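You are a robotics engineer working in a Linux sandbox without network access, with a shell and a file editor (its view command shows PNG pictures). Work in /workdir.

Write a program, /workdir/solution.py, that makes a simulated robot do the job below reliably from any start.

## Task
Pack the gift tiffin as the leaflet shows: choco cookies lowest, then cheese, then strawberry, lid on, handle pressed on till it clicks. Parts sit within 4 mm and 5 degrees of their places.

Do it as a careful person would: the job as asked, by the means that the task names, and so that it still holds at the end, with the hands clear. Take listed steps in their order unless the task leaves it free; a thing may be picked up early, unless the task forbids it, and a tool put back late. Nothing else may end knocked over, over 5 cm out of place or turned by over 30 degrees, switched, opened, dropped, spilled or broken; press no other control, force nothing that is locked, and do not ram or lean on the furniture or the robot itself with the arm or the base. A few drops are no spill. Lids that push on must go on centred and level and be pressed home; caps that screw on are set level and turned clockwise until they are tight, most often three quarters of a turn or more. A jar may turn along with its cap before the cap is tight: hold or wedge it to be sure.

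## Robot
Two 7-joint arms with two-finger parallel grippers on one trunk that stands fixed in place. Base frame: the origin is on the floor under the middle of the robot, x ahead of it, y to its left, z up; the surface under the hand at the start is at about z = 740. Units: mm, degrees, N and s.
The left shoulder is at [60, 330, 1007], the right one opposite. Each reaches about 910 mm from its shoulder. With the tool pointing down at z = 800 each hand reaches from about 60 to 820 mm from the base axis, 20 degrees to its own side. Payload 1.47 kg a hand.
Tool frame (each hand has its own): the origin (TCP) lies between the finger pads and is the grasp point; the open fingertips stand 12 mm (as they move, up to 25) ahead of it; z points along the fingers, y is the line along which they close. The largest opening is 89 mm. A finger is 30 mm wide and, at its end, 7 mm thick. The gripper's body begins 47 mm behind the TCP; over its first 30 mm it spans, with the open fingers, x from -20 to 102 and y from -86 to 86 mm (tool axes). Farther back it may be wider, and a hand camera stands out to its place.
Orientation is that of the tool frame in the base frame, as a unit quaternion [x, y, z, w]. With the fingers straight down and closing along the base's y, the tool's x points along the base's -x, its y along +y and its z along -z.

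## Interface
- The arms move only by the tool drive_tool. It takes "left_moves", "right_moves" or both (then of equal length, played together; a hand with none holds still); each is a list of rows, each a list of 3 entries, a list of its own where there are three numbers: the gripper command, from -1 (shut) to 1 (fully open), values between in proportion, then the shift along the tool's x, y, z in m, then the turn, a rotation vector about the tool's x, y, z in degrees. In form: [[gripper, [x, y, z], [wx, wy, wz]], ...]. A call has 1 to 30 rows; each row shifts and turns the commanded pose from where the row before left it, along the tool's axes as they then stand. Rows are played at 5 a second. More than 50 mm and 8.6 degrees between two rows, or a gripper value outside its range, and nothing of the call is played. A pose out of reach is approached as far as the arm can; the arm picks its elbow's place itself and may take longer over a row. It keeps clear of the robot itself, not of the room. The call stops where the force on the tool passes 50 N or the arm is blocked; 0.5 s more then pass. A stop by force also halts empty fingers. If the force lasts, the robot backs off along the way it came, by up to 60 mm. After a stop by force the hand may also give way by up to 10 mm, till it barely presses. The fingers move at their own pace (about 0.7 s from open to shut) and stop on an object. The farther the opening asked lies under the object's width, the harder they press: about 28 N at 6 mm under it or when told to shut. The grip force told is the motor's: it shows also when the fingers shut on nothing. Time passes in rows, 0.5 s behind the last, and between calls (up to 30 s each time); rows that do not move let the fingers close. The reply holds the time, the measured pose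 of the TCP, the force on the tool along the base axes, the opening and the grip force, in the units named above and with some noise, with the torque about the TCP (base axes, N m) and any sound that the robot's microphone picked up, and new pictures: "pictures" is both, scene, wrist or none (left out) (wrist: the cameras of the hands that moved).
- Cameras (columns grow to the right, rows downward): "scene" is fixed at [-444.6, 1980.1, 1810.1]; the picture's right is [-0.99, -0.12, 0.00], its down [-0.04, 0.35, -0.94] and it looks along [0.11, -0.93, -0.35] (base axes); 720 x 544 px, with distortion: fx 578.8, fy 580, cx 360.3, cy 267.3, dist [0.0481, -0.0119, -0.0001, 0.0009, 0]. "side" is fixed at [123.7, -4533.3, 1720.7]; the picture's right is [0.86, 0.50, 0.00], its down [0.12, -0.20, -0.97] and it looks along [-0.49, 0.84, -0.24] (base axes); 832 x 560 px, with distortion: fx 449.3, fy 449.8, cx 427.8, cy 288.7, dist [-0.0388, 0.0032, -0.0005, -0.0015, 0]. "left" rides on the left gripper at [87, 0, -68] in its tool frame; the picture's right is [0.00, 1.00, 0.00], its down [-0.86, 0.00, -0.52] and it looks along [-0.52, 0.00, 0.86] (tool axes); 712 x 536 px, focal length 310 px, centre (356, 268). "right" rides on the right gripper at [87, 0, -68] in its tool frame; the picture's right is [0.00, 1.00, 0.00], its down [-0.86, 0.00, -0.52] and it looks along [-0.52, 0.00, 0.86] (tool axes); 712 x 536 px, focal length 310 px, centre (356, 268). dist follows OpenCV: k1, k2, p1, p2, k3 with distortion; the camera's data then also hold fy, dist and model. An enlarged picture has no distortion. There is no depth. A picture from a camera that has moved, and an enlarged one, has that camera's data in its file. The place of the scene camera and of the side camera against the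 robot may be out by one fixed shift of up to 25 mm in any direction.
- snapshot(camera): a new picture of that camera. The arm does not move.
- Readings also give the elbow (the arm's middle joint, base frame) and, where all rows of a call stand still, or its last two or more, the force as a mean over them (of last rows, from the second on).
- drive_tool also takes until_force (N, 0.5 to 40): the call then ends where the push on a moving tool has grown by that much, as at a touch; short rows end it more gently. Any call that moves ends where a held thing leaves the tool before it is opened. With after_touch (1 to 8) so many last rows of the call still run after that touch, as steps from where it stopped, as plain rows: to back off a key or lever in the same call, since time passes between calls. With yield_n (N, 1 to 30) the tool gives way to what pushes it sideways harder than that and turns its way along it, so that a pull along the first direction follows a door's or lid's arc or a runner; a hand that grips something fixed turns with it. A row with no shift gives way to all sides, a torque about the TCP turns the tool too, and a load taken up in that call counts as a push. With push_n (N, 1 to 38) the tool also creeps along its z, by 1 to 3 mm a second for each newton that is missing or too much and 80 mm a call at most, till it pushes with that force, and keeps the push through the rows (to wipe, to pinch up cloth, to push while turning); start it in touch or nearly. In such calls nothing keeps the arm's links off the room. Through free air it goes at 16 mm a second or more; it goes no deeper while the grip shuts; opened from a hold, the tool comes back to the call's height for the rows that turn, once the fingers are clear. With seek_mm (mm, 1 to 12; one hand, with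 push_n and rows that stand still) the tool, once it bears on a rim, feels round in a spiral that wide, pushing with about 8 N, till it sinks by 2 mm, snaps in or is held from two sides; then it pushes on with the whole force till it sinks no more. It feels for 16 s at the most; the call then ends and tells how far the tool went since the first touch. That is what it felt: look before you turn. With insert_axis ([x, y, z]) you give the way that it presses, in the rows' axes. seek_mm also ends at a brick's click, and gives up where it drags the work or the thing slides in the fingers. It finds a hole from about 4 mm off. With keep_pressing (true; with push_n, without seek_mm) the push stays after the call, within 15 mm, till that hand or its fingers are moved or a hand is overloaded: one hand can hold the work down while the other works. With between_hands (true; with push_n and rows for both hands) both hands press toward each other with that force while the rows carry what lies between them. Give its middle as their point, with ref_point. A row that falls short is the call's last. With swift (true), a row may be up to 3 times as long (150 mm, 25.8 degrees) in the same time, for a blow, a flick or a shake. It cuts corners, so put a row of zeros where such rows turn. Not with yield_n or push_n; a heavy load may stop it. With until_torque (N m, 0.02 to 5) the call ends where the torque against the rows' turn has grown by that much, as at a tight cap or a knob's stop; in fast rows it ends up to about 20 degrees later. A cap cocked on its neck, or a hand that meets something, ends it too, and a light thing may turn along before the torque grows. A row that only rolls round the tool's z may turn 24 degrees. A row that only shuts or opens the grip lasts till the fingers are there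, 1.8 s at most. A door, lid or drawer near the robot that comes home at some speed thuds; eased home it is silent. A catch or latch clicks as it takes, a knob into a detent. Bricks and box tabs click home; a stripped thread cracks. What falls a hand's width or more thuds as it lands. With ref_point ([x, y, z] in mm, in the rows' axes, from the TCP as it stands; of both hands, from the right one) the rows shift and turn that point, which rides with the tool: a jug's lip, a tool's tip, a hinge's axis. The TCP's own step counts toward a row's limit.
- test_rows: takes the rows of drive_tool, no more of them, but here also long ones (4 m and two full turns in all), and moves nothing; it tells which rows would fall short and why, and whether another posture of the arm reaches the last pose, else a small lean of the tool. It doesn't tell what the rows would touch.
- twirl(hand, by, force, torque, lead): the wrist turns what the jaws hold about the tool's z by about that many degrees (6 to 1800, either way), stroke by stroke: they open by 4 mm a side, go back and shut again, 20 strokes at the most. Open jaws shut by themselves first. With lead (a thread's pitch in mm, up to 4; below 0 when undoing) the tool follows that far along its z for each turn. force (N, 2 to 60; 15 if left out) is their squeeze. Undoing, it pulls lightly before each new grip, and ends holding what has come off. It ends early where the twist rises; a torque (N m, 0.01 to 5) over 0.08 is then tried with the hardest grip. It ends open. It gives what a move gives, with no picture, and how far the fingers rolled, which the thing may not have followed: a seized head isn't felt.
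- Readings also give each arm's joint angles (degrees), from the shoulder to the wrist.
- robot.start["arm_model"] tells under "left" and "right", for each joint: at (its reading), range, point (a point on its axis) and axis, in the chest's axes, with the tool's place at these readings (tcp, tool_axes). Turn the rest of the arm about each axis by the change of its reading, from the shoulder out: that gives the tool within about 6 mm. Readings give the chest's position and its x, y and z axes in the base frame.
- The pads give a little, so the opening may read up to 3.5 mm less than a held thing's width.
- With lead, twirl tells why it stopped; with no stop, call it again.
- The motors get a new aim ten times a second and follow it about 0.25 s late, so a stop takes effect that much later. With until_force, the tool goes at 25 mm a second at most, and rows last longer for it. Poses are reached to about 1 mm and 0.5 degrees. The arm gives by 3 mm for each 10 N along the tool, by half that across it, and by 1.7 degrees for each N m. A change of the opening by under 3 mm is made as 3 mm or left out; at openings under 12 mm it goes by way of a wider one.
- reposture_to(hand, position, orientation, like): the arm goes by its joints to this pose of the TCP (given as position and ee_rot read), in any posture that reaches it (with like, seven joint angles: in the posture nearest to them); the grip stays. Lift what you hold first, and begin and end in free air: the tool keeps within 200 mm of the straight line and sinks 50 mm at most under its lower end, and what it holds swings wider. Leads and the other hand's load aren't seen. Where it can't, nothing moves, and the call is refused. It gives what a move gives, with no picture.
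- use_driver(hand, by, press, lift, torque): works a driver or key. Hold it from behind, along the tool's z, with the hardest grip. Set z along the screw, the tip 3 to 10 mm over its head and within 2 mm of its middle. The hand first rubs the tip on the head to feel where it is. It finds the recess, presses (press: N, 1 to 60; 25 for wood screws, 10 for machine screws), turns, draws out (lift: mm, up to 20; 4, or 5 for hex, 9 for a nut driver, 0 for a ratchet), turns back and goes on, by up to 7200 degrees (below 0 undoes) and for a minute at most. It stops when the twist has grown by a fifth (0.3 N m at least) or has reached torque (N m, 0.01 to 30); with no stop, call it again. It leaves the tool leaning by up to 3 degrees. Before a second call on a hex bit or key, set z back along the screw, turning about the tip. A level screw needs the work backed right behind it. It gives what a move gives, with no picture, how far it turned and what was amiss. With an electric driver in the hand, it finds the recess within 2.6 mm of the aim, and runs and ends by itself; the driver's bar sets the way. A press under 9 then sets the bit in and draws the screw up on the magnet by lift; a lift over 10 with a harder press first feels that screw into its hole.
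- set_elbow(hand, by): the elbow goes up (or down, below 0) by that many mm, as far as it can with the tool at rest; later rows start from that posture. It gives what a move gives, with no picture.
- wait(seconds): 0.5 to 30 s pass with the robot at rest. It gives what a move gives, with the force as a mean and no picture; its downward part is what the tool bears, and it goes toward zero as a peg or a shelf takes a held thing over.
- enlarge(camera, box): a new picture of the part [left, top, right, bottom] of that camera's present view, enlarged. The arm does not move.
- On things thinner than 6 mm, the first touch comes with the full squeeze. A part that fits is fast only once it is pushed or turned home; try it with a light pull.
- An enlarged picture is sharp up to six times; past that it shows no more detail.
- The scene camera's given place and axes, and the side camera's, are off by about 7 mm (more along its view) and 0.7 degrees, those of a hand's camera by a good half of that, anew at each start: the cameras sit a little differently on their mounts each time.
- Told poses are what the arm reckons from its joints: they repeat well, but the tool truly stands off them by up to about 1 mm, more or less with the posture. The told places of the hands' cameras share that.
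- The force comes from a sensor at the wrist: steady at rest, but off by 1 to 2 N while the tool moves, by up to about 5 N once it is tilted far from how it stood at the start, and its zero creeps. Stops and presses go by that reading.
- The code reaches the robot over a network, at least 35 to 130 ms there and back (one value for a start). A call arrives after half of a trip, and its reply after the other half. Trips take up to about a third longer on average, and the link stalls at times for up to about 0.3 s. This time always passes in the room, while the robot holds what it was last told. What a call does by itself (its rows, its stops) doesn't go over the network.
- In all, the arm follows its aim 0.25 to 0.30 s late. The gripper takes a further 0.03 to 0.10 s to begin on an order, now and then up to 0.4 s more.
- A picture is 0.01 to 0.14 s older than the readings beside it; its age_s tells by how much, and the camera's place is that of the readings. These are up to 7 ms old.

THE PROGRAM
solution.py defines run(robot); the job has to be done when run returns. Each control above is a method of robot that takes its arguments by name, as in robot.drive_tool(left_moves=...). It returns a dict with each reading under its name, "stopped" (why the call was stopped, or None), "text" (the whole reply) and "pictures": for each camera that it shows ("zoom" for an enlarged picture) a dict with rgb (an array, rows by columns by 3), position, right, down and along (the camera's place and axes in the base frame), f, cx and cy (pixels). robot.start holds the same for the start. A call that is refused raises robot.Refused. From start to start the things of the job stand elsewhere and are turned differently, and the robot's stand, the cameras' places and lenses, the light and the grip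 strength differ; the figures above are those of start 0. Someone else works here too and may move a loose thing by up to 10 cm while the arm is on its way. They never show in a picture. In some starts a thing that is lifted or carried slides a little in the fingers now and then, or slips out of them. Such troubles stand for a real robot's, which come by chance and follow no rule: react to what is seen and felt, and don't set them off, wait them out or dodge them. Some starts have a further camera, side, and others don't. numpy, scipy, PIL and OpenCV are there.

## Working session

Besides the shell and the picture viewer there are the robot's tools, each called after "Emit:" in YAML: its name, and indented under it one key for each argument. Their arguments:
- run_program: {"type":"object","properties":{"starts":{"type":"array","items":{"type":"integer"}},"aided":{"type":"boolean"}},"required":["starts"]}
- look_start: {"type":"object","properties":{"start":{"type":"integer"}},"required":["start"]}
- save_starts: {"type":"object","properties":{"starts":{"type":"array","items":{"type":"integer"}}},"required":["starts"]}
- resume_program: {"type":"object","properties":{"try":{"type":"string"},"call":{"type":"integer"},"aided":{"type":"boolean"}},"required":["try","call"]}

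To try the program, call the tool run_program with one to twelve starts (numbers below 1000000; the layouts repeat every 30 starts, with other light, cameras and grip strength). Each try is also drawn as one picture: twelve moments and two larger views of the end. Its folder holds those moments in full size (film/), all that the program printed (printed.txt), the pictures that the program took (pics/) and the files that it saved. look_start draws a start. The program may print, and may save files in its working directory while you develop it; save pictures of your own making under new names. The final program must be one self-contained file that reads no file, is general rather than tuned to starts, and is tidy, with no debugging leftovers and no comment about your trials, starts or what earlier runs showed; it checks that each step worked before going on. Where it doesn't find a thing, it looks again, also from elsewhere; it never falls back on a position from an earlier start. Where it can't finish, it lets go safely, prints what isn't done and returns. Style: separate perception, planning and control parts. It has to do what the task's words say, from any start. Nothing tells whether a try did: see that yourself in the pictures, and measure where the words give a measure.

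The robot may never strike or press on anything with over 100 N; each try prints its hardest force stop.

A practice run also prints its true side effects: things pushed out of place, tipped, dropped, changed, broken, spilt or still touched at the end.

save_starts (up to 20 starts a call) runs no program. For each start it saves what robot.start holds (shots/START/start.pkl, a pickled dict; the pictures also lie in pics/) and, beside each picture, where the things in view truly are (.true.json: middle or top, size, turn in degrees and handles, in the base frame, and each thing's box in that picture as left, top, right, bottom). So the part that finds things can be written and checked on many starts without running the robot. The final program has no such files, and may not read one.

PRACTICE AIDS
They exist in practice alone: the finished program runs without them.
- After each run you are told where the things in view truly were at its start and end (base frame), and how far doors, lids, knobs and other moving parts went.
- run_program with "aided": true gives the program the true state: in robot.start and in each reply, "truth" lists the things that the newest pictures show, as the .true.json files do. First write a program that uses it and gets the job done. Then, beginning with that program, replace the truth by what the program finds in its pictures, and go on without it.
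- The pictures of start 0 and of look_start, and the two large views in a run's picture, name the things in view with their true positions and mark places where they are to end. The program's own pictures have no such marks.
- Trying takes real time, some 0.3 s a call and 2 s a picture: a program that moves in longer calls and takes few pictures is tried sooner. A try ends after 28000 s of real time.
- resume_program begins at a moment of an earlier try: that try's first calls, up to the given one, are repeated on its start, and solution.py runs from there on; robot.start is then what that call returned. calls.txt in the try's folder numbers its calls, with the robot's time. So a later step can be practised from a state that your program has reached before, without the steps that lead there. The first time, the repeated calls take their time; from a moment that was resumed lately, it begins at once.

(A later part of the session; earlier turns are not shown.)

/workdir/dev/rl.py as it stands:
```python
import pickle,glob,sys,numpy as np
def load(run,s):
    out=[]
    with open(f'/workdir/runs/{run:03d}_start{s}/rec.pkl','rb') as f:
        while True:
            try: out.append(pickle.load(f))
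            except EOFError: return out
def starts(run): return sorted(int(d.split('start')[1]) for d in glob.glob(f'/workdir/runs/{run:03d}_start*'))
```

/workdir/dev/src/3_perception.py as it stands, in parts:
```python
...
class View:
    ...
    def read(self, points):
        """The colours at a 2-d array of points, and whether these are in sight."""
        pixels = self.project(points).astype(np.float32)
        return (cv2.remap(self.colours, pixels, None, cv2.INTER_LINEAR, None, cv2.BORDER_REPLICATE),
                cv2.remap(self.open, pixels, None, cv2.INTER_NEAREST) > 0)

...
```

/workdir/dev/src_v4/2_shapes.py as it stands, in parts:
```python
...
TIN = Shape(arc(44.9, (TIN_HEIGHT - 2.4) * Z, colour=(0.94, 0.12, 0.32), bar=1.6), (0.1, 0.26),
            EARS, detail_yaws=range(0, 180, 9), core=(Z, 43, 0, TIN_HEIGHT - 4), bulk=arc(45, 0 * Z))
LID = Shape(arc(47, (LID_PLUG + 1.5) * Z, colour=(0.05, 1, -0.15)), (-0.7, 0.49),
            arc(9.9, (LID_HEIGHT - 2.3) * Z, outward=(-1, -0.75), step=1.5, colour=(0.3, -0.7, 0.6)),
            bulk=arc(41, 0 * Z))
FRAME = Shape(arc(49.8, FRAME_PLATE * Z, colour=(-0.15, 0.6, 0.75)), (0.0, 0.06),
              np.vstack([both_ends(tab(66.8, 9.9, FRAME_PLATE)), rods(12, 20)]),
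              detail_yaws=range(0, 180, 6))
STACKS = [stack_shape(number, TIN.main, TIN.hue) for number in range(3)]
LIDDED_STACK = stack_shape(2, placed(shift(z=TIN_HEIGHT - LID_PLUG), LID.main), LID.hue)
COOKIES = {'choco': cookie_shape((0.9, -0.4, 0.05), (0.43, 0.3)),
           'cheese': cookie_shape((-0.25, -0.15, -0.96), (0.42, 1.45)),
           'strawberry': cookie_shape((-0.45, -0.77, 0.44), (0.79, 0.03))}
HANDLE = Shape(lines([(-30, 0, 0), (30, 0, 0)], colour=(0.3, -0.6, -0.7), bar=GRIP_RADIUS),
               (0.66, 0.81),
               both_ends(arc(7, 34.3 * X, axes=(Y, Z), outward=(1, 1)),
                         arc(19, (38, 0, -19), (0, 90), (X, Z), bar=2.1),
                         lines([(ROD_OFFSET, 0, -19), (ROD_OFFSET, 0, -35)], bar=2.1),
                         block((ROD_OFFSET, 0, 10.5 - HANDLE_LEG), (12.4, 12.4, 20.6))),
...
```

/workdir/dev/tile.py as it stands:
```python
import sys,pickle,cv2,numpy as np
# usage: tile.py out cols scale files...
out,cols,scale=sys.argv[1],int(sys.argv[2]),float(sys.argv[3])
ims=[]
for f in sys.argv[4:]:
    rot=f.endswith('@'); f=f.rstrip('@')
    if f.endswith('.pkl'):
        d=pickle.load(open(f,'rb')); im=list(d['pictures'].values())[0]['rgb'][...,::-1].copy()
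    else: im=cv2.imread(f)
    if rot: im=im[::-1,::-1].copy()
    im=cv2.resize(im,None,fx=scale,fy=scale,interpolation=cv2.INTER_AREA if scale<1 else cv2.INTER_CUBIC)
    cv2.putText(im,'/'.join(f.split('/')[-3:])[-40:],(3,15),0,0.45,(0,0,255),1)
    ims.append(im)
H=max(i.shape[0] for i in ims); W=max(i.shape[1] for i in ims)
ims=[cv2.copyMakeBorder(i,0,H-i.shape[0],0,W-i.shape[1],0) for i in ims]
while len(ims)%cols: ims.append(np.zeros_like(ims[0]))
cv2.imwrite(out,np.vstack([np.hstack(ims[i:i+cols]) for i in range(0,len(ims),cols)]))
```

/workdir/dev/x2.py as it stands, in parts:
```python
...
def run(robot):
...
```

```bash
cd /workdir/dev; cat src/6_job.py; cat rec.py; cat ed.py lg.sh
```

```text
# ======================================================================================
# The job
# ======================================================================================

STEPS_PER_PART = 45
REPEATS = 6
AIM_SHIFTS = [(0, 0), (0, 0), (2.5, 0), (-2.5, 0), (0, 2.5), (0, -2.5)]    # after so many misses


class Packer:
    def __init__(self, robot):
        self.rig, self.scene = Rig(robot), Scene()
        self.hand = self.part = self.held = None    # who holds what, and its pose in the tool

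    # ---- Getting about and looking ----------------------------------------------------

    def load(self, hand):
        if hand != self.hand:
            return np.zeros((0, 3))
        return transform(self.held, self.part.shape.points)

    def move(self, hand, goal):
        """Takes a hand to a pose in free air; with a load more slowly and with less ado."""
        rig, (step, swing) = self.rig, (30, 100) if hand == self.hand else (45, 50)
        rig.unwind(hand, swing)
        rig.glide({hand: plan_route(hand, rig.aim[hand], goal, self.load(hand), self.scene)}, step)
        rig.unwind(hand, swing)

    def travel(self, hand, goal):
        """Moves a hand after the other one has made way."""
        idle = other_hand(hand)
        if distance(self.rig.aim[idle], PARKED[idle]) > 20:
            self.move(idle, PARKED[idle])
        self.move(hand, goal)

    def hover(self, hand, pose):
        return drawn_in(hand, at_height(pose, travel_height(pose, self.load(hand))))

    def look(self, hand, at=None):
        view = self.rig.look(hand, at)
        if hand == self.hand:
            view.hide(transform(view.tool, self.load(hand)))
        return view

    def look_from_side(self, points):
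        """The right hand's view of points at the carrier."""
        rig, carrier = self.rig, self.scene.carrier
        if distance(rig.aim['right'], watch_post(carrier)) > 20:
            self.move('right', watch_post(carrier))
        view = rig.look('right', np.vstack([points, carrier.points]))
        view.hide_boxes(rig.pose('left'), [*finger_boxes(rig.opening('left')), *BODY_BOXES])
        anchor(view, carrier)
        return view

    def survey(self):
        """Calibrates the hand cameras and finds all things."""
        rig, scene, pictures = self.rig, self.scene, []
        rig.glide({hand: [at_height(pose, max(1080, pose[2, 3]))] for hand, pose in rig.aim.items()})
        for poses in SURVEY:
            rig.glide({hand: [pose] for hand, pose in poses.items()})
            pictures += [(rig.picture(hand), hand) for hand in HANDS]
        rig.mounts, spots = calibrate([rig.view(*shot) for shot in pictures])
        for hand in HANDS:
            rig.casts[hand] = colour_cast([rig.view(*shot) for shot in pictures if shot[1] == hand])
        views = [rig.view(*shot) for shot in pictures]
        scene.leaflet = find_leaflet(spots)
        missing = [thing for thing in scene.on_table if not scene.locate(thing, views, anywhere=True)]
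        for thing in missing:
            if thing is not scene.rest:
                self.hunt(thing)
        scene.table = np.percentile(scene.obstacles()[:, :2], (0, 100), axis=0)

    def hunt(self, thing):
        """Looks for a thing from above its last place, then from all over the table."""
        places = LOOKOUTS if thing.pose is None else [thing.place[:2], *LOOKOUTS]
        for x, y in places:
            hand, views = 'left' if y > -60 else 'right', []
            for side in (-70, 70):
                self.travel(hand, lookout(hand, (x, y + side)))
                views.append(self.look(hand))
            self.scene.refresh(views, but=thing)
            if self.scene.locate(thing, views, anywhere=True):
                return
        raise Trouble(f'the {thing.name} could not be found')

    def look_down(self, hand, side=0):
        """A view of the carrier from above its nearer side, or its farther one."""
        carrier = self.scene.carrier
        goal = viewpoints(hand, self.rig.aim[hand], carrier, self.load(hand))[side]
        if distance(goal @ CAMERA_IN_TOOL, self.rig.aim[hand] @ CAMERA_IN_TOOL) > 15:
            self.travel(hand, goal)
        return self.look(hand, carrier.points)

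    def sight_carrier(self):
        """Measures the carrier from two sides, also if it has been moved."""
        hand, carrier = self.hand or 'left', self.scene.carrier
        for _ in range(4):
            before, view = carrier.pose, self.look_down(hand)
            if not self.scene.follow(carrier, [view]):
                self.hunt(carrier)
            elif distance(before, carrier.pose) < 10:
                views = [view, self.look_down(hand, side=1)]
                carrier.pose = measure_rods(carrier.shape, views, carrier.pose).pose
                carrier.sure = True
                return
        raise Trouble('the carrier could not be measured')

    # ---- Taking a part ----------------------------------------------------------------

    def holds(self, hand, shape):
        least, most = grip_for(shape).width
        return least < self.rig.opening(hand) < most

    def check_load(self, further_views=()):
        """Measures how the part sits in the fingers, and gives the view of what lies beyond it."""
        if not self.holds(self.hand, self.part.shape):
            raise Trouble(f'the {self.part.name} left the fingers')
        view = self.rig.look(self.hand)
        fit = measure_held(self.part.shape, [view, *further_views], self.held)
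        if fit.score < 0.8:
            raise Trouble(f'the {self.part.name} did not show in the fingers')
        self.held = fit.pose
        view.hide(transform(view.tool, self.load(self.hand)))
        return view

    def pick(self, part, hand, grasps):
        """Takes a part up, unless it turns out to have been moved, so that plans must change."""
        rig, scene, grip = self.rig, self.scene, grip_for(part.shape)
        grasp = choose_grasp(hand, part, scene, grasps)
        rig.asked[hand] = FULL_OPENING
        self.travel(hand, self.hover(hand, grasp))
        views, before = [self.look(hand)], part.pose
        scene.refresh(views, but=part)
        part.sure = scene.follow(part, views)
        planned, grasp = grasp, choose_grasp(hand, part, scene, grasps)
        if not part.sure or grasp is None or distance(part.pose, before) > 15:
            return
        if distance(grasp, planned) > 15 or np.linalg.norm(turn_of(inverse(grasp) @ planned)) > 5:
            self.travel(hand, self.hover(hand, grasp))
        relation = inverse(part.pose) @ grasp
        rig.asked[hand], part.sure = grip.ready, False
        if rig.feel(hand, grasp @ shift(z=-75), grasp @ shift(z=-45), step=10):
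            raise Trouble(f'something was in the way of the {part.name}')
        if not scene.follow(part, [self.look(hand)]) or distance(part.pose @ relation, grasp) > 6:
            raise Trouble(f'the {part.name} had moved')
        grasp = part.pose @ relation
        if rig.feel(hand, grasp @ shift(z=-35), grasp, force=4, step=3):
            raise Trouble(f'the fingers did not get down around the {part.name}')
        rig.grip(hand, grip.hold)
        if not self.holds(hand, part.shape):
            raise Trouble(f'the fingers missed the {part.name}')
        self.hand, self.part, self.held = hand, part, inverse(relation)
        scene.on_table.remove(part)
        part.pressed = False
        rig.glide({hand: [shift(z=LIFT) @ grasp]}, 12)
        scene.refresh([self.check_load()])

    def note_released(self, tool):
        self.part.pose, self.part.sure = tool @ self.held, False
        self.scene.on_table.append(self.part)
        self.hand = None

    def let_go(self, opening):
        """Opens the fingers and draws them off the part. In a tin they have barely room for it."""
        hand, rig, shape = self.hand, self.rig, self.part.shape
        width, down = rig.opening(hand), rig.aim[hand]
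        for more in (0, 0.7, -0.3, 1.4, 2.1):
            rig.grip(hand, opening + more)
            if rig.opening(hand) > width + 1:
                caught = rig.feel(hand, down @ shift(z=-20), force=6)
                if not caught and opening < width + 5:
                    caught = came_along(shape, rig.look(hand), self.held, down @ self.held)
                if not caught:
                    self.note_released(down)
                    rig.feel(hand, down @ shift(z=-40), force=6)
                    return
                rig.feel(hand, down, step=2)
            rig.grip(hand, grip_for(shape).hold)
        raise Trouble(f'the fingers did not get free of the {self.part.name}')

    def lay_down(self, taker):
        """Sets the held part on a free spot of the table."""
        hand, rig = self.hand, self.rig
        for _ in range(3):
            pose = choose_laydown(hand, self.part, self.held, self.scene, taker)
            if distance(shift(z=LIFT) @ pose, rig.aim[hand]) < 10:
                break
            self.travel(hand, shift(z=LIFT) @ pose)
            self.scene.refresh([self.check_load()])
        if rig.feel(hand, shift(z=LIFT) @ pose, shift(z=8) @ pose, step=10):
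            raise Trouble(f'the spot for the {self.part.name} was not free')
        rig.feel(hand, shift(z=-3) @ pose, force=2.5, step=1)
        self.let_go(grip_for(self.part.shape).ready)

    def hand_over(self):
        """Passes the handle from the right hand to the left, which then holds it upright."""
        rig, grip = self.rig, grip_for(HANDLE)
        rig.asked['left'] = 38
        self.travel('right', plan_handover(self.held)[0])
        standoff = plan_handover(self.held)[1] @ shift(z=-70)
        rig.glide({'left': [shift(y=120) @ standoff, standoff]})
        self.check_load()
        giver, taker = plan_handover(self.held)
        rig.glide({'right': [giver], 'left': [taker @ shift(z=-50)]})
        if rig.feel('left', taker, step=4):
            raise Trouble('the left hand did not get around the handle')
        rig.grip('left', grip.hold)
        if not self.holds('left', HANDLE):
            raise Trouble('the left hand missed the handle')
        self.hand, self.held = 'left', inverse(rig.pose('left')) @ rig.pose('right') @ self.held
        self.held[1, 3] = 0
        rig.grip('right', grip.release)
        rig.glide({'right': [giver @ shift(z=-90)]}, 15)
        rig.glide({'right': [shift(y=-120) @ rig.aim['right'], PARKED['right']]})
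        rig.glide({'left': [HANDOVER @ hand_pose((0, 0, 20), 0)]}, 20)

    def fetch(self, part):
        scene = self.scene
        if not scene.carrier.sure and part.apart_from(scene.carrier) > 95:
            self.sight_carrier()
        part.sure = False
        self.pick(part, *choose_taker(part, scene))

    def bring_further(self):
        if choose_seating(self.hand, self.part, self.held, self.scene) is not None:
            self.seat()
        elif self.part.shape is not HANDLE or abs(self.held[2, 1]) < 0.7:
            self.lay_down('left')
        elif self.hand == 'right' and suits_handover(self.held):
            self.hand_over()
        else:
            self.lay_down('right')

    # ---- Seating a part ---------------------------------------------------------------

    def line_up(self):
        """Brings the held part right above its seat, and gives the hand's pose at the seat."""
        hand, part, rig, scene = self.hand, self.part, self.rig, self.scene
        carrier, is_handle = scene.carrier, part.shape is HANDLE
        for _ in range(6):
            if not carrier.sure:
                self.sight_carrier()
            pose = choose_seating(hand, part, self.held, scene)
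            if pose is None:
                raise Trouble(f'the {part.name} could not be seated as held')
            above = at_height(pose, TABLE + ROD_TOP + 15 - (self.load(hand) @ pose[2, :3]).min())
            if is_handle:
                above = broadside(above, scene)
            if distance(above, rig.aim[hand]) > 30:
                self.travel(hand, self.hover(hand, above))
            rig.glide({hand: [above]}, 10)
            side_views = [self.look_from_side(transform(above, self.load(hand)))] if is_handle else []
            fit = fit_shape(carrier.shape, [self.check_load(side_views)], carrier.pose)
            carrier.sure = fit.in_sight < 0.15 or (fit.main > 0.4 and distance(fit.pose, carrier.pose) < 4)
            goal = nearest_turned(seatings(part, self.held, scene), pose)
            if carrier.sure and distance(goal, pose) < 4 and tilt_of(inverse(goal) @ pose) < 3:
                return goal
        raise Trouble('the carrier could not be lined up with')

    def lower(self, pose, stages, slack, force=4):
        """Goes down to a seat in stages of (height above it, step); it must be met within slack."""
        hand, rig, trim = self.hand, self.rig, np.zeros(2)
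        rig.glide({hand: [at_height(pose, rig.aim[hand][2, 3] - 3)]}, 5)
        self.scene.carrier.sure = False
        for height, step in stages:
            if rig.feel(hand, shift(*trim, height) @ pose, force=force, step=step):
                break
            trim = np.clip(trim + (pose - rig.pose(hand))[:2, 3], -1.2, 1.2)
        else:
            raise Trouble(f'the {self.part.name} met no seat')
        held = self.held
        if slack < (rig.pose(hand) - pose)[2, 3] < 17:
            if self.part.shape is HANDLE:
                rig.seek(hand)
            else:
                self.check_load()
        gap = (rig.pose(hand) - pose)[2, 3] - (self.held - held)[2, 3]
        if gap > slack:
            self.part.misses += 1
            raise Trouble(f'the {self.part.name} stopped {gap:.0f} mm above the seat')

    def seat_lid(self, pose):
        self.lower(pose, [(22, 5), (10, 3), (-6, 1)], LID_PLUG + 2)
        with suppress(Trouble):    # lifting it again would take the tin along
            self.rig.press(self.hand, 39)
            self.part.pressed = True

    def seat_handle(self, pose):
        rig = self.rig
        rig.clicks = 0
        try:
            self.lower(pose, [(SOCKET_DEPTH + 7, 2), (SOCKET_DEPTH + 2, 2), (-6, 1)], 7, 7)
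            rig.press(self.hand, 18)
            if distance(rig.pose(self.hand), pose) > 7:
                raise Trouble('the handle missed the rods')
        except Trouble:
            if not rig.clicks:
                raise
        self.part.pressed = rig.clicks > 0

    def seat(self):
        part = self.part
        pose = shift(*AIM_SHIFTS[part.misses % len(AIM_SHIFTS)]) @ self.line_up()
        if part.shape is TIN:
            tips = TABLE + ROD_TOP - self.scene.seat_of(part)[2, 3] - EAR_TOP
            self.lower(pose, [(tips + 22, 5), (tips + 12, 3), (tips - 2, 1.5), (8, 5), (-6, 1)], 7)
        elif part.shape is LID:
            self.seat_lid(pose)
        elif part.shape is HANDLE:
            self.seat_handle(pose)
        else:
            self.lower(pose, [(34, 5), (22, 4), (8, 4), (-7, 0.8)], 5)
        self.let_go(grip_for(part.shape).release)

    def touch_top(self, part):
        """Sets the shut fingers of the left hand on the top of a part in the carrier."""
        rig, top = self.rig, choose_touch(part, self.scene)
        rig.asked['left'], part.sure = 0, False
        self.travel('left', at_height(top, TABLE + ROD_TOP + 100))
        if (rig.feel('left', shift(z=8) @ top)
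                or not rig.feel('left', shift(z=-7) @ top, force=2.5, step=0.6)):
            raise Trouble(f'the fingers missed the top of the {part.name}')

    def push_home(self, part):
        """Pushes on the lid or the handle from above, harder than a grip on it could."""
        rig = self.rig
        self.touch_top(part)
        rig.press('left', 43)
        rig.glide({'left': [shift(z=30) @ rig.aim['left']]}, 5)
        part.pressed = part.shape is LID or rig.clicks > 0
        if not part.pressed:
            raise Trouble('the handle did not click')

    def nudge(self, part):
        """Drags cookies to the middle of their tin with a light touch."""
        rig, way = self.rig, (self.scene.seat_of(part) - part.pose)[:2, 3]
        self.touch_top(part)
        touch = rig.aim['left']
        rig.glide({'left': [shift(z=-2) @ touch, shift(*way, -2) @ touch, shift(*way, 3) @ touch]}, 1)
        rig.glide({'left': [self.hover('left', rig.aim['left'])]}, 10)

    # ---- Checking and carrying on -----------------------------------------------------

    def find(self, part):
        """Sees where a part has got to: first at its seat if it was near it, then elsewhere."""
        scene = self.scene
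        if part.apart_from(scene.carrier) < 30:
            part.sure = (scene.locate_in_seat(part, self.look_down('left'))
                         or scene.locate_in_seat(part, self.look('left')))
        if not part.sure:
            self.hunt(part)
            part.sure = True

    def recover(self, part):
        """Draws the hands up out of the work after a mishap."""
        rig, release = self.rig, grip_for(part.shape).release
        rig.act('wait', seconds=0.5)
        if self.hand and not self.holds(self.hand, part.shape):
            self.note_released(rig.pose(self.hand))
        for hand in HANDS:
            if hand != self.hand and rig.asked[hand] < release:
                rig.grip(hand, release)
            clear = self.hover(hand, rig.aim[hand])
            if clear[2, 3] > rig.aim[hand][2, 3] + 5:
                rig.glide({hand: [clear]}, 10)

    def advance(self, part):
        """Takes the next step with a part; tells whether it was seen to be home."""
        scene = self.scene
        if self.hand:
            self.bring_further()
        elif not part.sure:
            self.find(part)
        elif part.shape in (LID, HANDLE) and not part.pressed and is_seated(part, scene, 8):
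            self.push_home(part)
        elif is_seated(part, scene, 12 if part.shape is HANDLE and part.pressed else 3.8):
            scene.note_packed(part)
        elif part in scene.cookies and is_seated(part, scene, 20):
            self.nudge(part)
        else:
            self.fetch(part)
        return part not in scene.on_table and not self.hand

    def install(self, part):
        """Works on a part, step by step, till it is seen in its seat."""
        mishaps, upset = [], False
        for _ in range(STEPS_PER_PART):
            try:
                if upset:
                    self.recover(part)
                    upset = False
                if self.advance(part):
                    return
            except Trouble as trouble:
                upset = True
                mishaps.append(str(trouble))
                if mishaps.count(str(trouble)) > REPEATS:
                    raise
        raise Trouble(f'the {part.name} could not be put in place')

    def stand_clear(self):
        """Sets down what is still held and takes both hands out of the way."""
        if self.part:
            with suppress(Trouble):
                self.recover(self.part)
        for _ in range(REPEATS):
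            with suppress(Trouble):
                if self.hand:
                    self.lay_down(self.hand)
        for hand in ('right', 'left'):
            with suppress(Trouble):
                self.move(hand, PARKED[hand])

    def pack(self):
        scene, packed = self.scene, 0
        try:
            self.survey()
            scene.tins.sort(key=scene.carrier.apart_from)    # so that none is carried over another
            for part in scene.packing_order():
                self.install(part)
                packed += 1
            print('The tiffin is packed and its handle has clicked.')
        except Trouble as trouble:
            left_over = ', '.join(part.name for part in scene.packing_order()[packed:])
            print(f'Not packed: {left_over}. Stopped as {trouble}.')
        self.stand_clear()


def run(robot):
    Packer(robot).pack()


# ---- practice recorder (development builds only) ----
import pickle as _pickle, time as _time, traceback as _tb, sys as _sys
np.set_printoptions(suppress=True, precision=1, linewidth=200)
_log = open('log.txt', 'w', buffering=1)
def _p(*a): print(*a, file=_log)
class _Rec:
    n = 0; truth = None; rig = None
    def __init__(s, r):
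        s.r, s.start, s.Refused = r, r.start, r.Refused
        s.f = open('rec.pkl', 'wb'); _pickle.dump(('start', {}, r.start), s.f)
    def __getattr__(s, name):
        def call(**k):
            _Rec.n += 1
            try: rep = getattr(s.r, name)(**k)
            except s.Refused as e:
                _pickle.dump((name, k, 'REFUSED ' + str(e)), s.f); _p('!', _Rec.n, name, 'REFUSED', e); raise
            _pickle.dump((name, k, rep), s.f); s.f.flush()
            if rep.get('truth'): _Rec.truth = rep['truth'] + [t for t in _Rec.truth or [] if t['name'] not in [u['name'] for u in rep['truth']]]
            if 'left_position' in rep:
                heard = [l for l in rep['text'].splitlines() if l.startswith('heard')]
                st = rep['stopped'] or ''; st = 'TOUCH' if 'as was asked' in st else 'LEFT-TOOL' if 'left the tool' in st else st[:120]
                for h in HANDS:
                    if h + '_moves' in k or k.get('hand') == h or (name == 'wait' and h == 'left'):
                        e = inverse(_Rec.rig.aim[h]) @ make_pose(rep[h + '_position'], Rotation.from_quat(rep[h + '_ee_rot']).as_rotvec(degrees=True))
                        _p('!' if heard or st not in ('', 'TOUCH') else '+' if st or name != 'drive_tool' else '.', '%d t%.0f %s %s n%d' % (_Rec.n, rep['time'], name[:5], h[0], len(k.get(h + '_moves', []))), np.array(rep[h + '_position']), 'e', rep[h + '_position'] - _Rec.rig.aim[h][:3, 3], '%.1f' % np.linalg.norm(turn_of(e)), 'F', np.array(rep[h + '_wrist_force']), 'w', rep[h + '_grip_width'], rep[h + '_gripper_force'], st, *heard, '| q', np.round(rep[h + '_joint angles']).astype(int), 'el', round(rep[h + '_elbow'][2]))
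            return rep
        return call
_ri = Rig.__init__
def _init(self, r): _ri(self, r); _Rec.rig = self
Rig.__init__ = _init
_N = {FRAME: 'frame', TIN: 'enamel tin', LIDDED_STACK: 'frame', **dict.fromkeys(STACKS, 'frame'), LID: 'lid', HANDLE: 'carrying', REST: 'rest', **{v: k for k, v in COOKIES.items()}}
def _terr(S, pose):
    ts = [t for t in _Rec.truth or [] if _N.get(S, '?') in t['name']]
    if not ts: return ''
    c = transform(pose, np.array([0, 0, {HANDLE: -24.5, FRAME: 80.5, TIN: 22.5, LIDDED_STACK: 80.5, **dict.fromkeys(STACKS, 80.5), LID: 16.5}.get(S, 14)]))
    t = min(ts, key=lambda t: np.linalg.norm(c - t['centre']))
    dy = (heading(pose[:3, 0]) - t['yaw'] + 90) % 180 - 90 if S in (TIN, LIDDED_STACK, *STACKS, FRAME, HANDLE, REST) else 0
    return 'ERR %s yaw %.1f tilt %.1f/%d' % (c - t['centre'], dy, tilt_of(pose), t['tilt'])
def _draw(view, shape, pose, name):
    im = view.rgb.copy()
    p, a, o, t, seen, g = trace_edges(view, placed(pose, shape.outline), 1.2)
    for u, tt, ss in zip(view.project(p), t, seen & ~shape.hidden_from(transform(inverse(pose), view.eye))):
        if ss: cv2.circle(im, tuple((u * 16).astype(int)), 18, (255, 0, 0) if tt > 0.5 else (0, 0, 255), -1, cv2.LINE_AA, 4)
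    cv2.imwrite(f'o{_Rec.n:03d}_{name}.jpg', im[..., ::-1])
_fs = lambda f: '%.2f %.2f vis %.2f hue %.2f' % (f.main, f.details, f.in_sight, f.hue_error)
_fit = fit_shape
def fit_shape(shape, views, guess, *a, **k):
    f = _fit(shape, views, guess, *a, **k); who = _sys._getframe(1).f_code.co_name
    if who not in ('best_fit', '<genexpr>', '<listcomp>', 'fit_level', 'refresh', 'trim_mount', 'measure_held', 'measure_rods') and _sys._getframe(2).f_code.co_name != '<genexpr>':
        _p('+', _Rec.n, 'fit', who, _N.get(shape, len(views)), _fs(f), 'moved', (f.pose - guess)[:3, 3], _terr(FRAME if who == 'measure_rods' else shape, f.pose)); _draw(views[0], shape, f.pose, who)
    return f
_mr = measure_rods
def measure_rods(shape, views, pose):
    f = _mr(shape, views, pose)
    if _sys._getframe(1).f_code.co_name != '<genexpr>':
        _p('+', _Rec.n, 'fit measure_rods', len(views), _fs(f), 'moved', (f.pose - pose)[:3, 3], _terr(FRAME, f.pose))
        for i, v in enumerate(views): _draw(v, shape, f.pose, 'rods%d' % i)
    return f
_bf = best_fit
def best_fit(shape, views, guesses, *a, **k):
    f = _bf(shape, views, guesses, *a, **k); who = _sys._getframe(1).f_code.co_name
    if who not in ('measure_held', 'fit_level', 'fit_lying', 'fit_leaning'):
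        _p('+', _Rec.n, 'best', who, _N.get(shape), _fs(f), 'moved', (f.pose - guesses[0])[:3, 3], 'tilt %.1f' % tilt_of(f.pose), _terr(shape, f.pose)); _draw(views[0], shape, f.pose, who)
    return f
_mh = measure_held
def measure_held(shape, views, expected, *a, **k):
    f = _mh(shape, views, expected, *a, **k); dl = shift(z=-14) @ f.pose @ inverse(expected) @ shift(z=14); P = views[0].tool @ f.pose
    _p('!' if np.abs(dl[:3, 3]).max() > 2.5 or np.abs(turn_of(dl)).max() > 3.5 or f.score < 1.2 else '+', _Rec.n, 'held', _N[shape], _fs(f), 'slid', dl[:3, 3], turn_of(dl), _terr(shape, P))
    for i, v in enumerate(views): _draw(v, shape, P, 'held%d' % i)
    return f
_ca = came_along
def came_along(shape, view, held, left_at):
    r = _ca(shape, view, held, left_at)
    _p('!' if r else '+', _Rec.n, 'came_along', r, *[_fs(_fit(shape, [view], pose, (1, 1, 1, 0, 0, 0), reach=2)) for pose in (view.tool @ held, left_at)]); return r
_loc = Scene.locate
def _locate(self, thing, views, *a, **k):
    b = thing.pose; r = _loc(self, thing, views, *a, **k)
    _p('!' if (b is not None or not r) and (r or _sys._getframe(1).f_code.co_name not in ('hunt', 'refresh')) else '.', _Rec.n, 'locate', thing.name, r, _sys._getframe(1).f_code.co_name, *([thing.place, 'moved %.0f' % distance(b, thing.pose) if b is not None else '', _terr(thing.shape, thing.pose)] if r else []))
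    if b is not None: _draw(views[0], thing.shape, thing.pose, 'locate')
    return r
Scene.locate = _locate
def _wrap(n):
    f = getattr(Packer, n)
    def g(self, *a, **k):
        _p('>' if n in ('pick', 'seat', 'hand_over', 'recover') else '!', _Rec.n, n, *[x.name if isinstance(x, Thing) else x for x in a if isinstance(x, (str, Thing, bool))])
        return f(self, *a, **k)
    setattr(Packer, n, g)
for _n in ('pick', 'hunt', 'lay_down', 'hand_over', 'seat', 'recover', 'nudge', 'set_upright', 'push_home'):
    if hasattr(Packer, _n): _wrap(_n)
def _ti(self, *a): _p('!', _Rec.n, 'TROUBLE', *a); Exception.__init__(self, *a)
Trouble.__init__ = _ti
_run = run
def run(robot):
    t = _time.process_time()
    try: _run(_Rec(robot))
    except Exception: _p('!', _tb.format_exc()); print(_tb.format_exc().splitlines()[-1][-90:])
    _pickle.dump({h: inverse(CAMERA_IN_TOOL) @ m for h, m in _Rec.rig.mounts.items()}, open('mounts.pkl', 'wb'))
    print('cpu', round(_time.process_time() - t))
def sub(f,a,b):
    f='/workdir/dev/'+({'1':'src/1_geometry.py','2':'src/2_shapes.py','3':'src/3_perception.py','4':'src/4_planning.py','5':'src/5_control.py','6':'src/6_job.py'}.get(f,f))
    s=open(f).read(); assert s.count(a)==1,(f,a,s.count(a)); open(f,'w').write(s.replace(a,b))
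def between(f,a,b,new):
    f='/workdir/dev/'+({'1':'src/1_geometry.py','2':'src/2_shapes.py','3':'src/3_perception.py','4':'src/4_planning.py','5':'src/5_control.py','6':'src/6_job.py'}.get(f,f))
    s=open(f).read(); assert s.count(a)==1,(f,a,s.count(a)); i=s.index(a); j=s.index(b,i+1) if b else len(s); open(f,'w').write(s[:i]+new+s[j:])
#!/bin/bash
# lg.sh RUN START [classes] [from] [to]
for d in /workdir/runs/$(printf %03d $1)_start$2; do echo "== $(basename $d)"; awk -v c="${3:-!}" -v a=${4:-0} -v b=${5:-99999} 'index(c,$1)&&length($1)==1&&$2+0>=a&&$2+0<=b' $d/log.txt | sed 's/| q.*//; s/  */ /g; s/\[ /[/g; s/ \]/]/g' | cut -c1-200; done
```

```bash
cd /workdir/dev; cp -r src src_v5; cat lib.py; ./lg.sh 25 93 '!>+.' 20 60; ls /workdir/runs/025_start93 | head -50
```

```text
import glob
exec(''.join(open(f).read() for f in sorted(glob.glob('/workdir/dev/src/[0-9]_*.py'))))
from common import *
from rl import *
from kin import Kin
def mounts(run,s): return {h:CAMERA_IN_TOOL@m for h,m in pickle.load(open(f'/workdir/runs/{run:03d}_start{s}/mounts.pkl','rb')).items()}
== 025_start93
. 20 t48 drive r n3 [400.1 -539.8 1080.2] e [0.3 0.2 0.4] 0.5 F [-1.4 -0.2 -1.] w 88.8 0.0 
. 21 t50 drive l n9 [472.2 211.7 1031.] e [0.1 -0.4 0.2] 0.2 F [0.1 -0.2 0.] w 88.8 0.0 
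+ 22 fit follow frame 0.89 0.91 vis 1.00 hue 0.00 moved [0.2 0.5 -0.] ERR [0.1 -0.1 0.5] yaw 0.0 tilt 0.0/0
. 23 t56 drive l n23 [441.7 86.1 1030.9] e [0.2 -0.2 0.1] 0.2 F [0. 0.2 0.4] w 88.8 0.0 
+ 24 fit measure_rods 2 0.92 0.92 vis 1.00 hue 0.34 moved [0. -0. -0.] ERR [0.1 -0.1 0.5] yaw -0.0 tilt 0.0/0
> 24 pick tin left
. 25 t62 drive l n26 [257.5 212.3 985.8] e [-0.8 0.6 0.8] 0.3 F [0.1 0. 0.3] w 88.8 0.0 
+ 26 fit follow enamel tin 0.76 0.84 vis 1.00 hue 0.02 moved [-0.3 0.2 0.] ERR [-0.8 0.4 0.5] yaw -0.1 tilt 0.0/0
. 27 t69 drive l n19 [257.6 211.9 828.2] e [-0.4 -0.1 0.6] 0.2 F [-0.1 0. 0.1] w 26.0 0.3 
+ 28 fit follow enamel tin 0.95 0.91 vis 0.87 hue 0.02 moved [0.4 0.6 0.] ERR [-0.4 1. 0.5] yaw -0.0 tilt 0.0/0
. 29 t74 drive l n18 [257.8 212.5 783.3] e [-0.6 -0. 0.7] 0.2 F [0.2 -0.3 0.1] w 26.0 0.0 
. 30 t75 drive l n4 [257.8 212.5 783.3] e [-0.6 -0. 0.7] 0.4 F [0. -0.2 0.2] w 5.3 26.7 
. 31 t78 drive l n8 [257.9 212.9 853.2] e [-0.5 0.4 0.6] 0.2 F [0.3 0. -1.] w 5.3 26.8 
+ 32 held enamel tin 0.89 0.89 vis 0.64 hue 0.02 slid [0.4 -0. -0.4] [-0. -0.3 -0.5] ERR [-0.4 0.5 1.1] yaw -0.6 tilt 0.0/0
> 32 seat
. 33 t81 drive l n13 [419.8 148.3 964.9] e [0.2 -0.1 -0.4] 0.3 F [0.4 0. -0.7] w 5.3 26.6 
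. 34 t83 drive l n3 [419.5 148.1 958.2] e [-0.1 -0.3 -0.1] 0.3 F [0. -0.3 -0.6] w 5.3 27.0 
+ 35 held enamel tin 0.92 0.90 vis 0.64 hue 0.02 slid [0. -0. 0.1] [-0. 0. -0.] ERR [-0.3 0.7 1.1] yaw -0.2 tilt 0.2/0
+ 35 fit line_up frame 0.74 0.85 vis 0.75 hue 0.04 moved [-0.3 -0.2 0.] ERR [-0.2 -0.3 0.5] yaw 0.4 tilt 0.0/0
. 36 t84 drive l n3 [419.6 148. 954.8] e [0. -0.4 -0.4] 0.3 F [0.6 -0.2 -0.8] w 5.3 26.8 
. 37 t87 drive l n8 [419.3 148. 925.] e [-0.3 -0.4 -0.4] 0.3 F [-0.1 -0.1 -0.5] w 5.3 27.0 
. 38 t88 drive l n6 [420.6 148.6 914.9] e [0.7 -0.2 -0.5] 0.3 F [0.2 -0.3 -0.6] w 5.3 26.9 
. 39 t92 drive l n12 [419.3 148.3 901.3] e [0.4 -0.3 -0.1] 0.3 F [0.1 0. -0.8] w 5.3 27.1 
+ 40 t96 drive l n24 [419.6 147.3 805.3] e [0.4 -1.5 10.9] 0.2 F [-0.3 0.4 0.8] w 5.3 26.9 TOUCH 
! 40 TROUBLE the tin stopped 19 mm above the seat
> 40 recover tin
+ 41 t98 wait l n0 [419.6 147.3 805.3] e [0. 0. 0.] 0.1 F [-0.3 0.1 0.2] w 5.3 26.9 
. 42 t102 drive l n19 [419. 148.3 965.2] e [-0.6 1. -0.2] 0.1 F [-0.3 0.1 -0.9] w 5.3 26.9 
> 42 seat
. 43 t104 drive l n9 [471.9 214.3 1030.9] e [-0.4 1.7 0.1] 0.3 F [0.2 0.1 -0.7] w 5.3 26.9 
+ 44 fit follow frame 0.90 0.89 vis 1.00 hue 0.00 moved [-0.6 -0.2 -0.] ERR [-0.5 -0.3 -0.5] yaw -0.2 tilt 0.0/0
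. 45 t110 drive l n23 [440.8 86.7 1030.6] e [-0.1 0.6 -0.2] 0.3 F [0.6 0.3 -0.9] w 5.3 27.1 
+ 46 fit measure_rods 2 0.91 0.91 vis 1.00 hue 0.34 moved [0.1 -0. 0.] ERR [-0.3 -0.3 -0.5] yaw -0.3 tilt 0.0/0
. 47 t116 drive l n29 [419.1 148.4 965.8] e [-0.1 0. 0.4] 0.4 F [-0.1 -0.1 -1.] w 5.3 27.1 
. 48 t118 drive l n3 [419. 149.2 958.5] e [-0.2 0.8 0.1] 0.4 F [-0.2 -0.4 -0.5] w 5.3 26.6 
! 49 held enamel tin 0.64 0.70 vis 0.54 hue 0.02 slid [3. 1.6 -2.1] [7. -25.2 -2.8] ERR [-1.1 1.2 29.] yaw 3.8 tilt 26.0/1
+ 49 fit line_up frame 0.64 0.79 vis 0.76 hue 0.09 moved [-0.1 -0.4 0.] ERR [-0.5 -0.7 -0.5] yaw 0.0 tilt 0.0/0
! 49 TROUBLE the tin could not be seated as held
> 49 recover tin
+ 50 t120 wait l n0 [419. 149.1 958.5] e [-0.1 0.5 0.1] 0.3 F [-0.2 -0.3 -0.4] w 5.3 26.4 
. 51 t121 drive l n4 [418.9 148.1 974.7] e [-0.2 -0.5 0.1] 0.3 F [-0.2 0.1 -0.8] w 5.3 26.4 
! 51 lay_down left
. 52 t127 drive l n23 [339.5 203.8 847.8] e [-0.2 -0.2 0.2] 0.3 F [0.4 0.4 -1.1] w 5.3 26.5 
! 53 held enamel tin 0.50 0.67 vis 0.54 hue 0.03 slid [-0.1 -0. -0.1] [-0. -0.1 0.1] ERR [-12.2 -6.1 26.1] yaw -0.2 tilt 0.2/26
+ 54 t130 drive l n10 [340.4 204. 818.1] e [0.6 -0.1 32.6] 0.3 F [0.2 0.2 -1.] w 5.3 26.6 TOUCH 
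! 54 TROUBLE the spot for the tin was not free
> 54 recover tin
+ 55 t131 wait l n0 [339.5 203.6 817.8] e [-0.9 -0.4 -0.3] 0.1 F [0.2 0.1 -0.9] w 5.3 26.1 
. 56 t135 drive l n17 [340.1 205. 960.8] e [-0.3 1. 0.2] 0.1 F [0.3 -0.1 -1.1] w 5.3 26.8 
! 56 lay_down left
. 57 t137 drive l n7 [339.5 204.1 847.5] e [-0.3 0. 0.] 0.5 F [0.7 0. -0.8] w 5.3 26.6 
! 58 held enamel tin 0.49 0.68 vis 0.53 hue 0.03 slid [-0.3 -0. -0.3] [0. 0.7 0.3] ERR [-11.7 -7.2 24.9] yaw 0.1 tilt 0.9/26
. 59 t142 drive l n18 [278.7 240.5 847.3] e [-0.3 0.2 -0.1] 0.1 F [0.8 0. -0.9] w 5.3 26.6 
! 60 held enamel tin 0.48 0.69 vis 0.54 hue 0.02 slid [-0.2 -0. 0.2] [0. 0. 0.2] ERR [-0.6 13.3 25.2] yaw -0.1 tilt 0.0/25
calls.txt
film
film.png
log.txt
mounts.pkl
o022_follow.jpg
o024_rods0.jpg
o024_rods1.jpg
o026_follow.jpg
o028_follow.jpg
o032_held0.jpg
o035_held0.jpg
o035_line_up.jpg
o044_follow.jpg
o046_rods0.jpg
o046_rods1.jpg
o049_held0.jpg
o049_line_up.jpg
o053_held0.jpg
o058_held0.jpg
o060_held0.jpg
o065_held0.jpg
o070_held0.jpg
o075_held0.jpg
o077_held0.jpg
o086_locate.jpg
o088_follow.jpg
o090_follow.jpg
o094_held0.jpg
o097_held0.jpg
o097_line_up.jpg
o108_follow.jpg
o108_locate_in_seat.jpg
o108_rods0.jpg
o109_follow.jpg
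o111_rods0.jpg
o111_rods1.jpg
o113_follow.jpg
o115_follow.jpg
o119_held0.jpg
o122_held0.jpg
o122_line_up.jpg
o133_follow.jpg
o133_locate_in_seat.jpg
o133_rods0.jpg
o134_follow.jpg
o136_rods0.jpg
o136_rods1.jpg
o141_follow.jpg
o143_follow.jpg
```

```bash
cd /workdir/dev; cat x2.py | head -40; cat rl.py; python - <<'E'
from lib import *
R=load(25,93)
for k in (35,39,40,41,42,44,46,49):
    n,a,r=R[k]
    print(k,n,r.get('left_moment'),[ (t['name'],t['centre'],t['tilt']) for t in r.get('truth',[]) if ('tin' in t['name'] and t['centre'][2]>770) or 'frame' in t['name']])
print(R[40][2]['text'])
E
python tile.py /tmp/a.png 2 0.8 /workdir/runs/025_start93/o035_held0.jpg /workdir/runs/025_start93/o049_held0.jpg /workdir/runs/025_start93/o053_held0.jpg /workdir/runs/025_start93/o077_held0.jpg
```

```text
M = np.array([[-0.009010302572454327, -0.8577444977578915, -0.5139972675157087, 80.27318233992196], [0.999957342748169, -0.006684547390990135, -0.0063741281912255135, 2.127436126376999], [0.0020315342904789558, -0.5140327746284666, 0.8577681385293969, -62.72265695082142], [0.0, 0.0, 0.0, 1.0]])

def run(robot):
    np.set_printoptions(precision=1, suppress=True)
    rig = Rig(robot); rig.asked['left'] = 0; rig.mounts['left'] = M
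    def show(tag):
        r = robot.snapshot(camera='left'); v = rig.view(r['pictures']['left'], 'left')
        f = best_fit(LID, [v], [shift(*rig.pose('left')[:2, 3], rig.pose('left')[2, 3] - 41)], (3, 3, 3, 1, 1, 0), hops=10)
        T = {t['name'][:12] + str(int(t['centre'][2])): t['centre'][:2] for t in r.get('truth', []) if t['centre'][2] > 815 and t['centre'][0] < 500}
        print(tag, rig.pose('left')[:3, 3], rig.force('left'), rig.reading['left_moment'], 'lid', f.pose[:3, 3], 'in tool', (inverse(v.tool) @ f.pose)[:3, 3], '%.2f' % f.score, list(T.values()))
    show('touch'); hand = 'left'
    for i in range(15):
        sideways, missing = rig.force(hand)[:2], 39 - rig.force(hand)[2]
        rig.play({hand: [shift(*0.4 * sideways, -np.clip(0.35 * missing, 0.6, 2)) @ rig.aim[hand]] * 3}, until_force=20)
        if i in (3, 7, 9, 10, 14): show(i)
    rig.glide({hand: [rig.pose(hand)]}, 3); show('eased')
    rig.grip(hand, 34); show('open')
    rig.feel(hand, rig.aim[hand] @ shift(z=-20), force=6); print(robot.snapshot(camera='left')['truth'][-1])

import pickle,glob,sys,numpy as np
def load(run,s):
    out=[]
    with open(f'/workdir/runs/{run:03d}_start{s}/rec.pkl','rb') as f:
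        while True:
            try: out.append(pickle.load(f))
            except EOFError: return out
def starts(run): return sorted(int(d.split('start')[1]) for d in glob.glob(f'/workdir/runs/{run:03d}_start*'))
35 snapshot None [('tiffin carrier frame', [463.0, 148.0, 820.0], 0), ('enamel tin', [463.0, 147.0, 937.0], 0)]
39 drive_tool [0.0, 0.06, -0.02] [('tiffin carrier frame', [463.0, 148.0, 820.0], 0), ('enamel tin', [463.0, 148.0, 880.0], 0)]
40 drive_tool [-0.03, 0.0, 0.01] [('tiffin carrier frame', [463.0, 148.0, 821.0], 0)]
41 wait [-0.03, 0.01, 0.0] [('tiffin carrier frame', [463.0, 148.0, 821.0], 0)]
42 drive_tool [-0.02, 0.0, -0.01] [('tiffin carrier frame', [463.0, 148.0, 821.0], 0), ('enamel tin', [463.0, 148.0, 927.0], 0)]
44 enlarge None [('tiffin carrier frame', [463.0, 148.0, 821.0], 0), ('enamel tin', [504.0, 243.0, 993.0], 0)]
46 enlarge None [('tiffin carrier frame', [463.0, 148.0, 821.0], 0), ('enamel tin', [403.0, 65.0, 990.0], 1)]
49 snapshot None [('tiffin carrier frame', [463.0, 148.0, 821.0], 0), ('enamel tin', [462.0, 148.0, 918.0], 1)]
time: 96.4
left_position: [419.6, 147.3, 805.3]
left_ee_rot: [-0.703, 0.711, -0.002, 0.0]
left_wrist_force: [-0.3, 0.4, 0.8]
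left_moment: [-0.03, 0.0, 0.01]
left_grip_width: 5.3
left_gripper_force: 26.9
left_joint angles: [47.3, 4.4, -20.2, 142.6, 3.0, 33.1, -65.9]
left_elbow: [122.2, 290.1, 1294.9]
right_position: [400.1, -539.8, 1080.2]
right_ee_rot: [-0.65, 0.654, 0.272, 0.273]
right_wrist_force: [-1.3, -0.4, -0.9]
right_moment: [0.14, -0.13, -0.14]
right_grip_width: 88.8
right_gripper_force: 0.2
right_joint angles: [-79.5, 10.7, 32.8, 93.1, 26.2, 110.6, 47.0]
right_elbow: [106.1, -420.9, 1287.0]
left joints allow a turn about the tool's z of: [110.0, -240.0]
chest position: [-0.0, 0.0, 1007.1]
chest axes: [[1.0, 0.0, 0.0], [0.0, 1.0, 0.0], [0.0, 0.0, 1.0]]
stopped in row 22 (left hand): the force on the tool changed by as much as was asked; the commanded pose now lies on the row's line, as far along as the tool got
```

View /tmp/a.png

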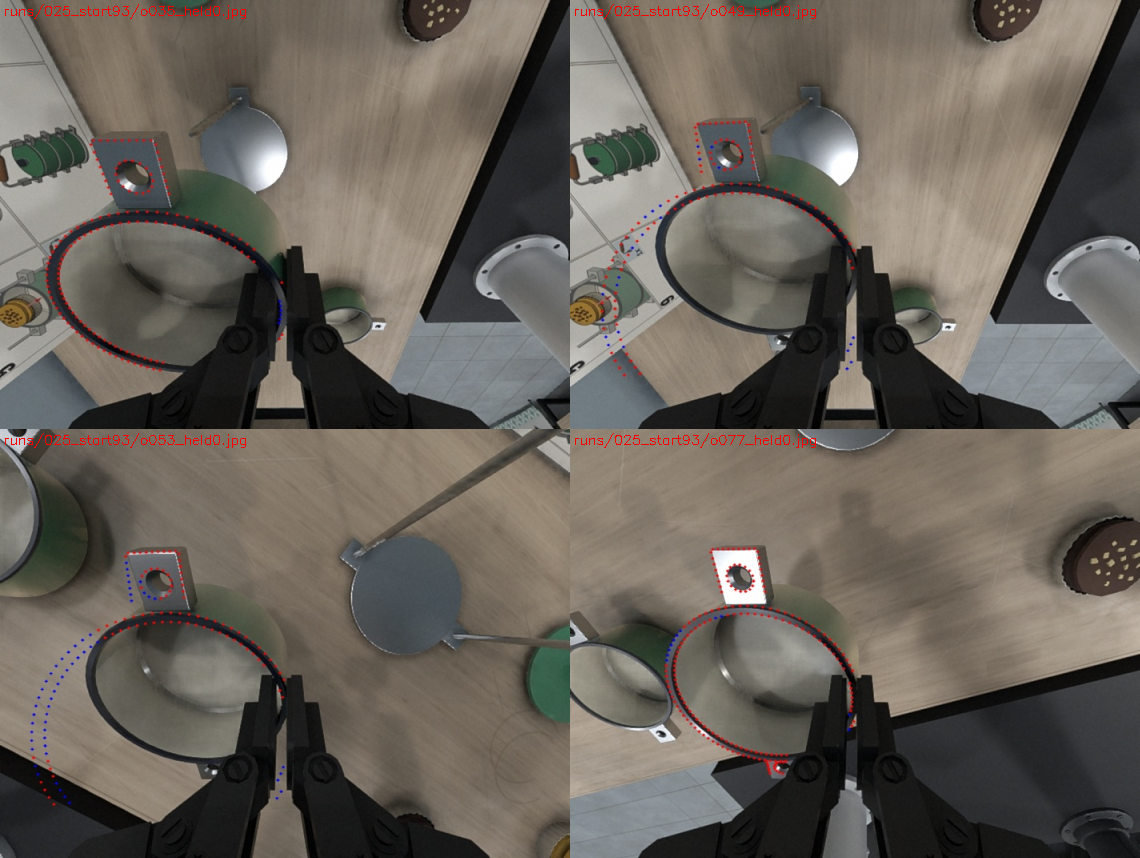

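```bash
cd /workdir/dev; nproc; free -g | head -2; cat > replay.py <<'E'
"""replay.py RUN SRC: replays recorded runs through a source version and dumps the inputs of measure_held / measure_rods."""
import sys, glob, pickle, os
os.environ['OMP_NUM_THREADS']='1'; os.environ['OPENBLAS_NUM_THREADS']='1'
RUN, SRC = int(sys.argv[1]), sys.argv[2]
exec(''.join(open(f).read() for f in sorted(glob.glob(f'/workdir/dev/{SRC}/[0-9]_*.py'))))
from rl import load, starts
NAMES={TIN:'TIN',LID:'LID',HANDLE:'HANDLE',FRAME:'FRAME',LIDDED_STACK:'LIDDED_STACK',**{s:f'STACKS[{i}]' for i,s in enumerate(STACKS)},**{v:f'COOKIES["{k}"]' for k,v in COOKIES.items()}}
class Fake:
    class Refused(Exception): pass
    def __init__(s,R): s.R,s.n,s.start,s.truth=R,0,R[0][2],R[0][2].get('truth')
    def __getattr__(s,name):
        def call(**k):
            s.n+=1; n,a,r=s.R[s.n]; assert n==name,(s.n,n,name)
            if isinstance(r,str): raise s.Refused(r)
            if r.get('truth'): s.truth=r['truth']+[t for t in s.truth if t['name'] not in [u['name'] for u in r['truth']]]
            return r
        return call
_mh,_mr=measure_held,measure_rods
def pack(v): 
    d=dict(v.__dict__); d['colours']=d['colours'].astype(np.float16); return d
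def measure_held(shape,views,expected):
    f=_mh(shape,views,expected); OUT.append(('held',F.n,NAMES[shape],[pack(v) for v in views],expected,f.pose,f.score,F.truth)); 
    for d in OUT[-1][3]: d['open']=d['open'].copy()
    return f
def measure_rods(shape,views,pose):
    f=_mr(shape,views,pose); who=sys._getframe(1).f_code.co_name
    if who!='<genexpr>': OUT.append(('rods',F.n,NAMES[shape],[pack(v) for v in views],pose,f.pose,f.score,F.truth))
    return f
def one(s):
    global F,OUT
    cv2.setNumThreads(1)
    F,OUT=Fake(load(RUN,s)),[]
    try: run(F)
    except (AssertionError,IndexError) as e: print(s,'diverged',e)
    os.makedirs('/tmp/cases',exist_ok=True)
    pickle.dump(OUT,open(f'/tmp/cases/{RUN}_{s}.pkl','wb')); return s,len(OUT)
from multiprocessing import Pool
with Pool(4) as p: print(p.map(one,starts(RUN),1))
E
df -h /tmp /workdir | cat; time python replay.py 25 src_v5; du -sh /tmp/cases
```

```text
2
               total        used        free      shared  buff/cache   available
Mem:               3           0           3           0           0           3
Filesystem      Size  Used Avail Use% Mounted on
/dev/vda        252G   16G   66G  20% /
/dev/vda        252G   16G   66G  20% /
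The tiffin is packed and its handle has clicked.
The tiffin is packed and its handle has clicked.
The tiffin is packed and its handle has clicked.
The tiffin is packed and its handle has clicked.
The tiffin is packed and its handle has clicked.
The tiffin is packed and its handle has clicked.
The tiffin is packed and its handle has clicked.
The tiffin is packed and its handle has clicked.
The tiffin is packed and its handle has clicked.
The tiffin is packed and its handle has clicked.
The tiffin is packed and its handle has clicked.
The tiffin is packed and its handle has clicked.
[(88, 33), (89, 33), (90, 33), (91, 34), (92, 33), (93, 46), (94, 33), (95, 34), (96, 35), (97, 33), (98, 41), (99, 33)]
2.0G	/tmp/cases
real	3m10.418s
user	6m6.264s
sys	0m5.845s
```

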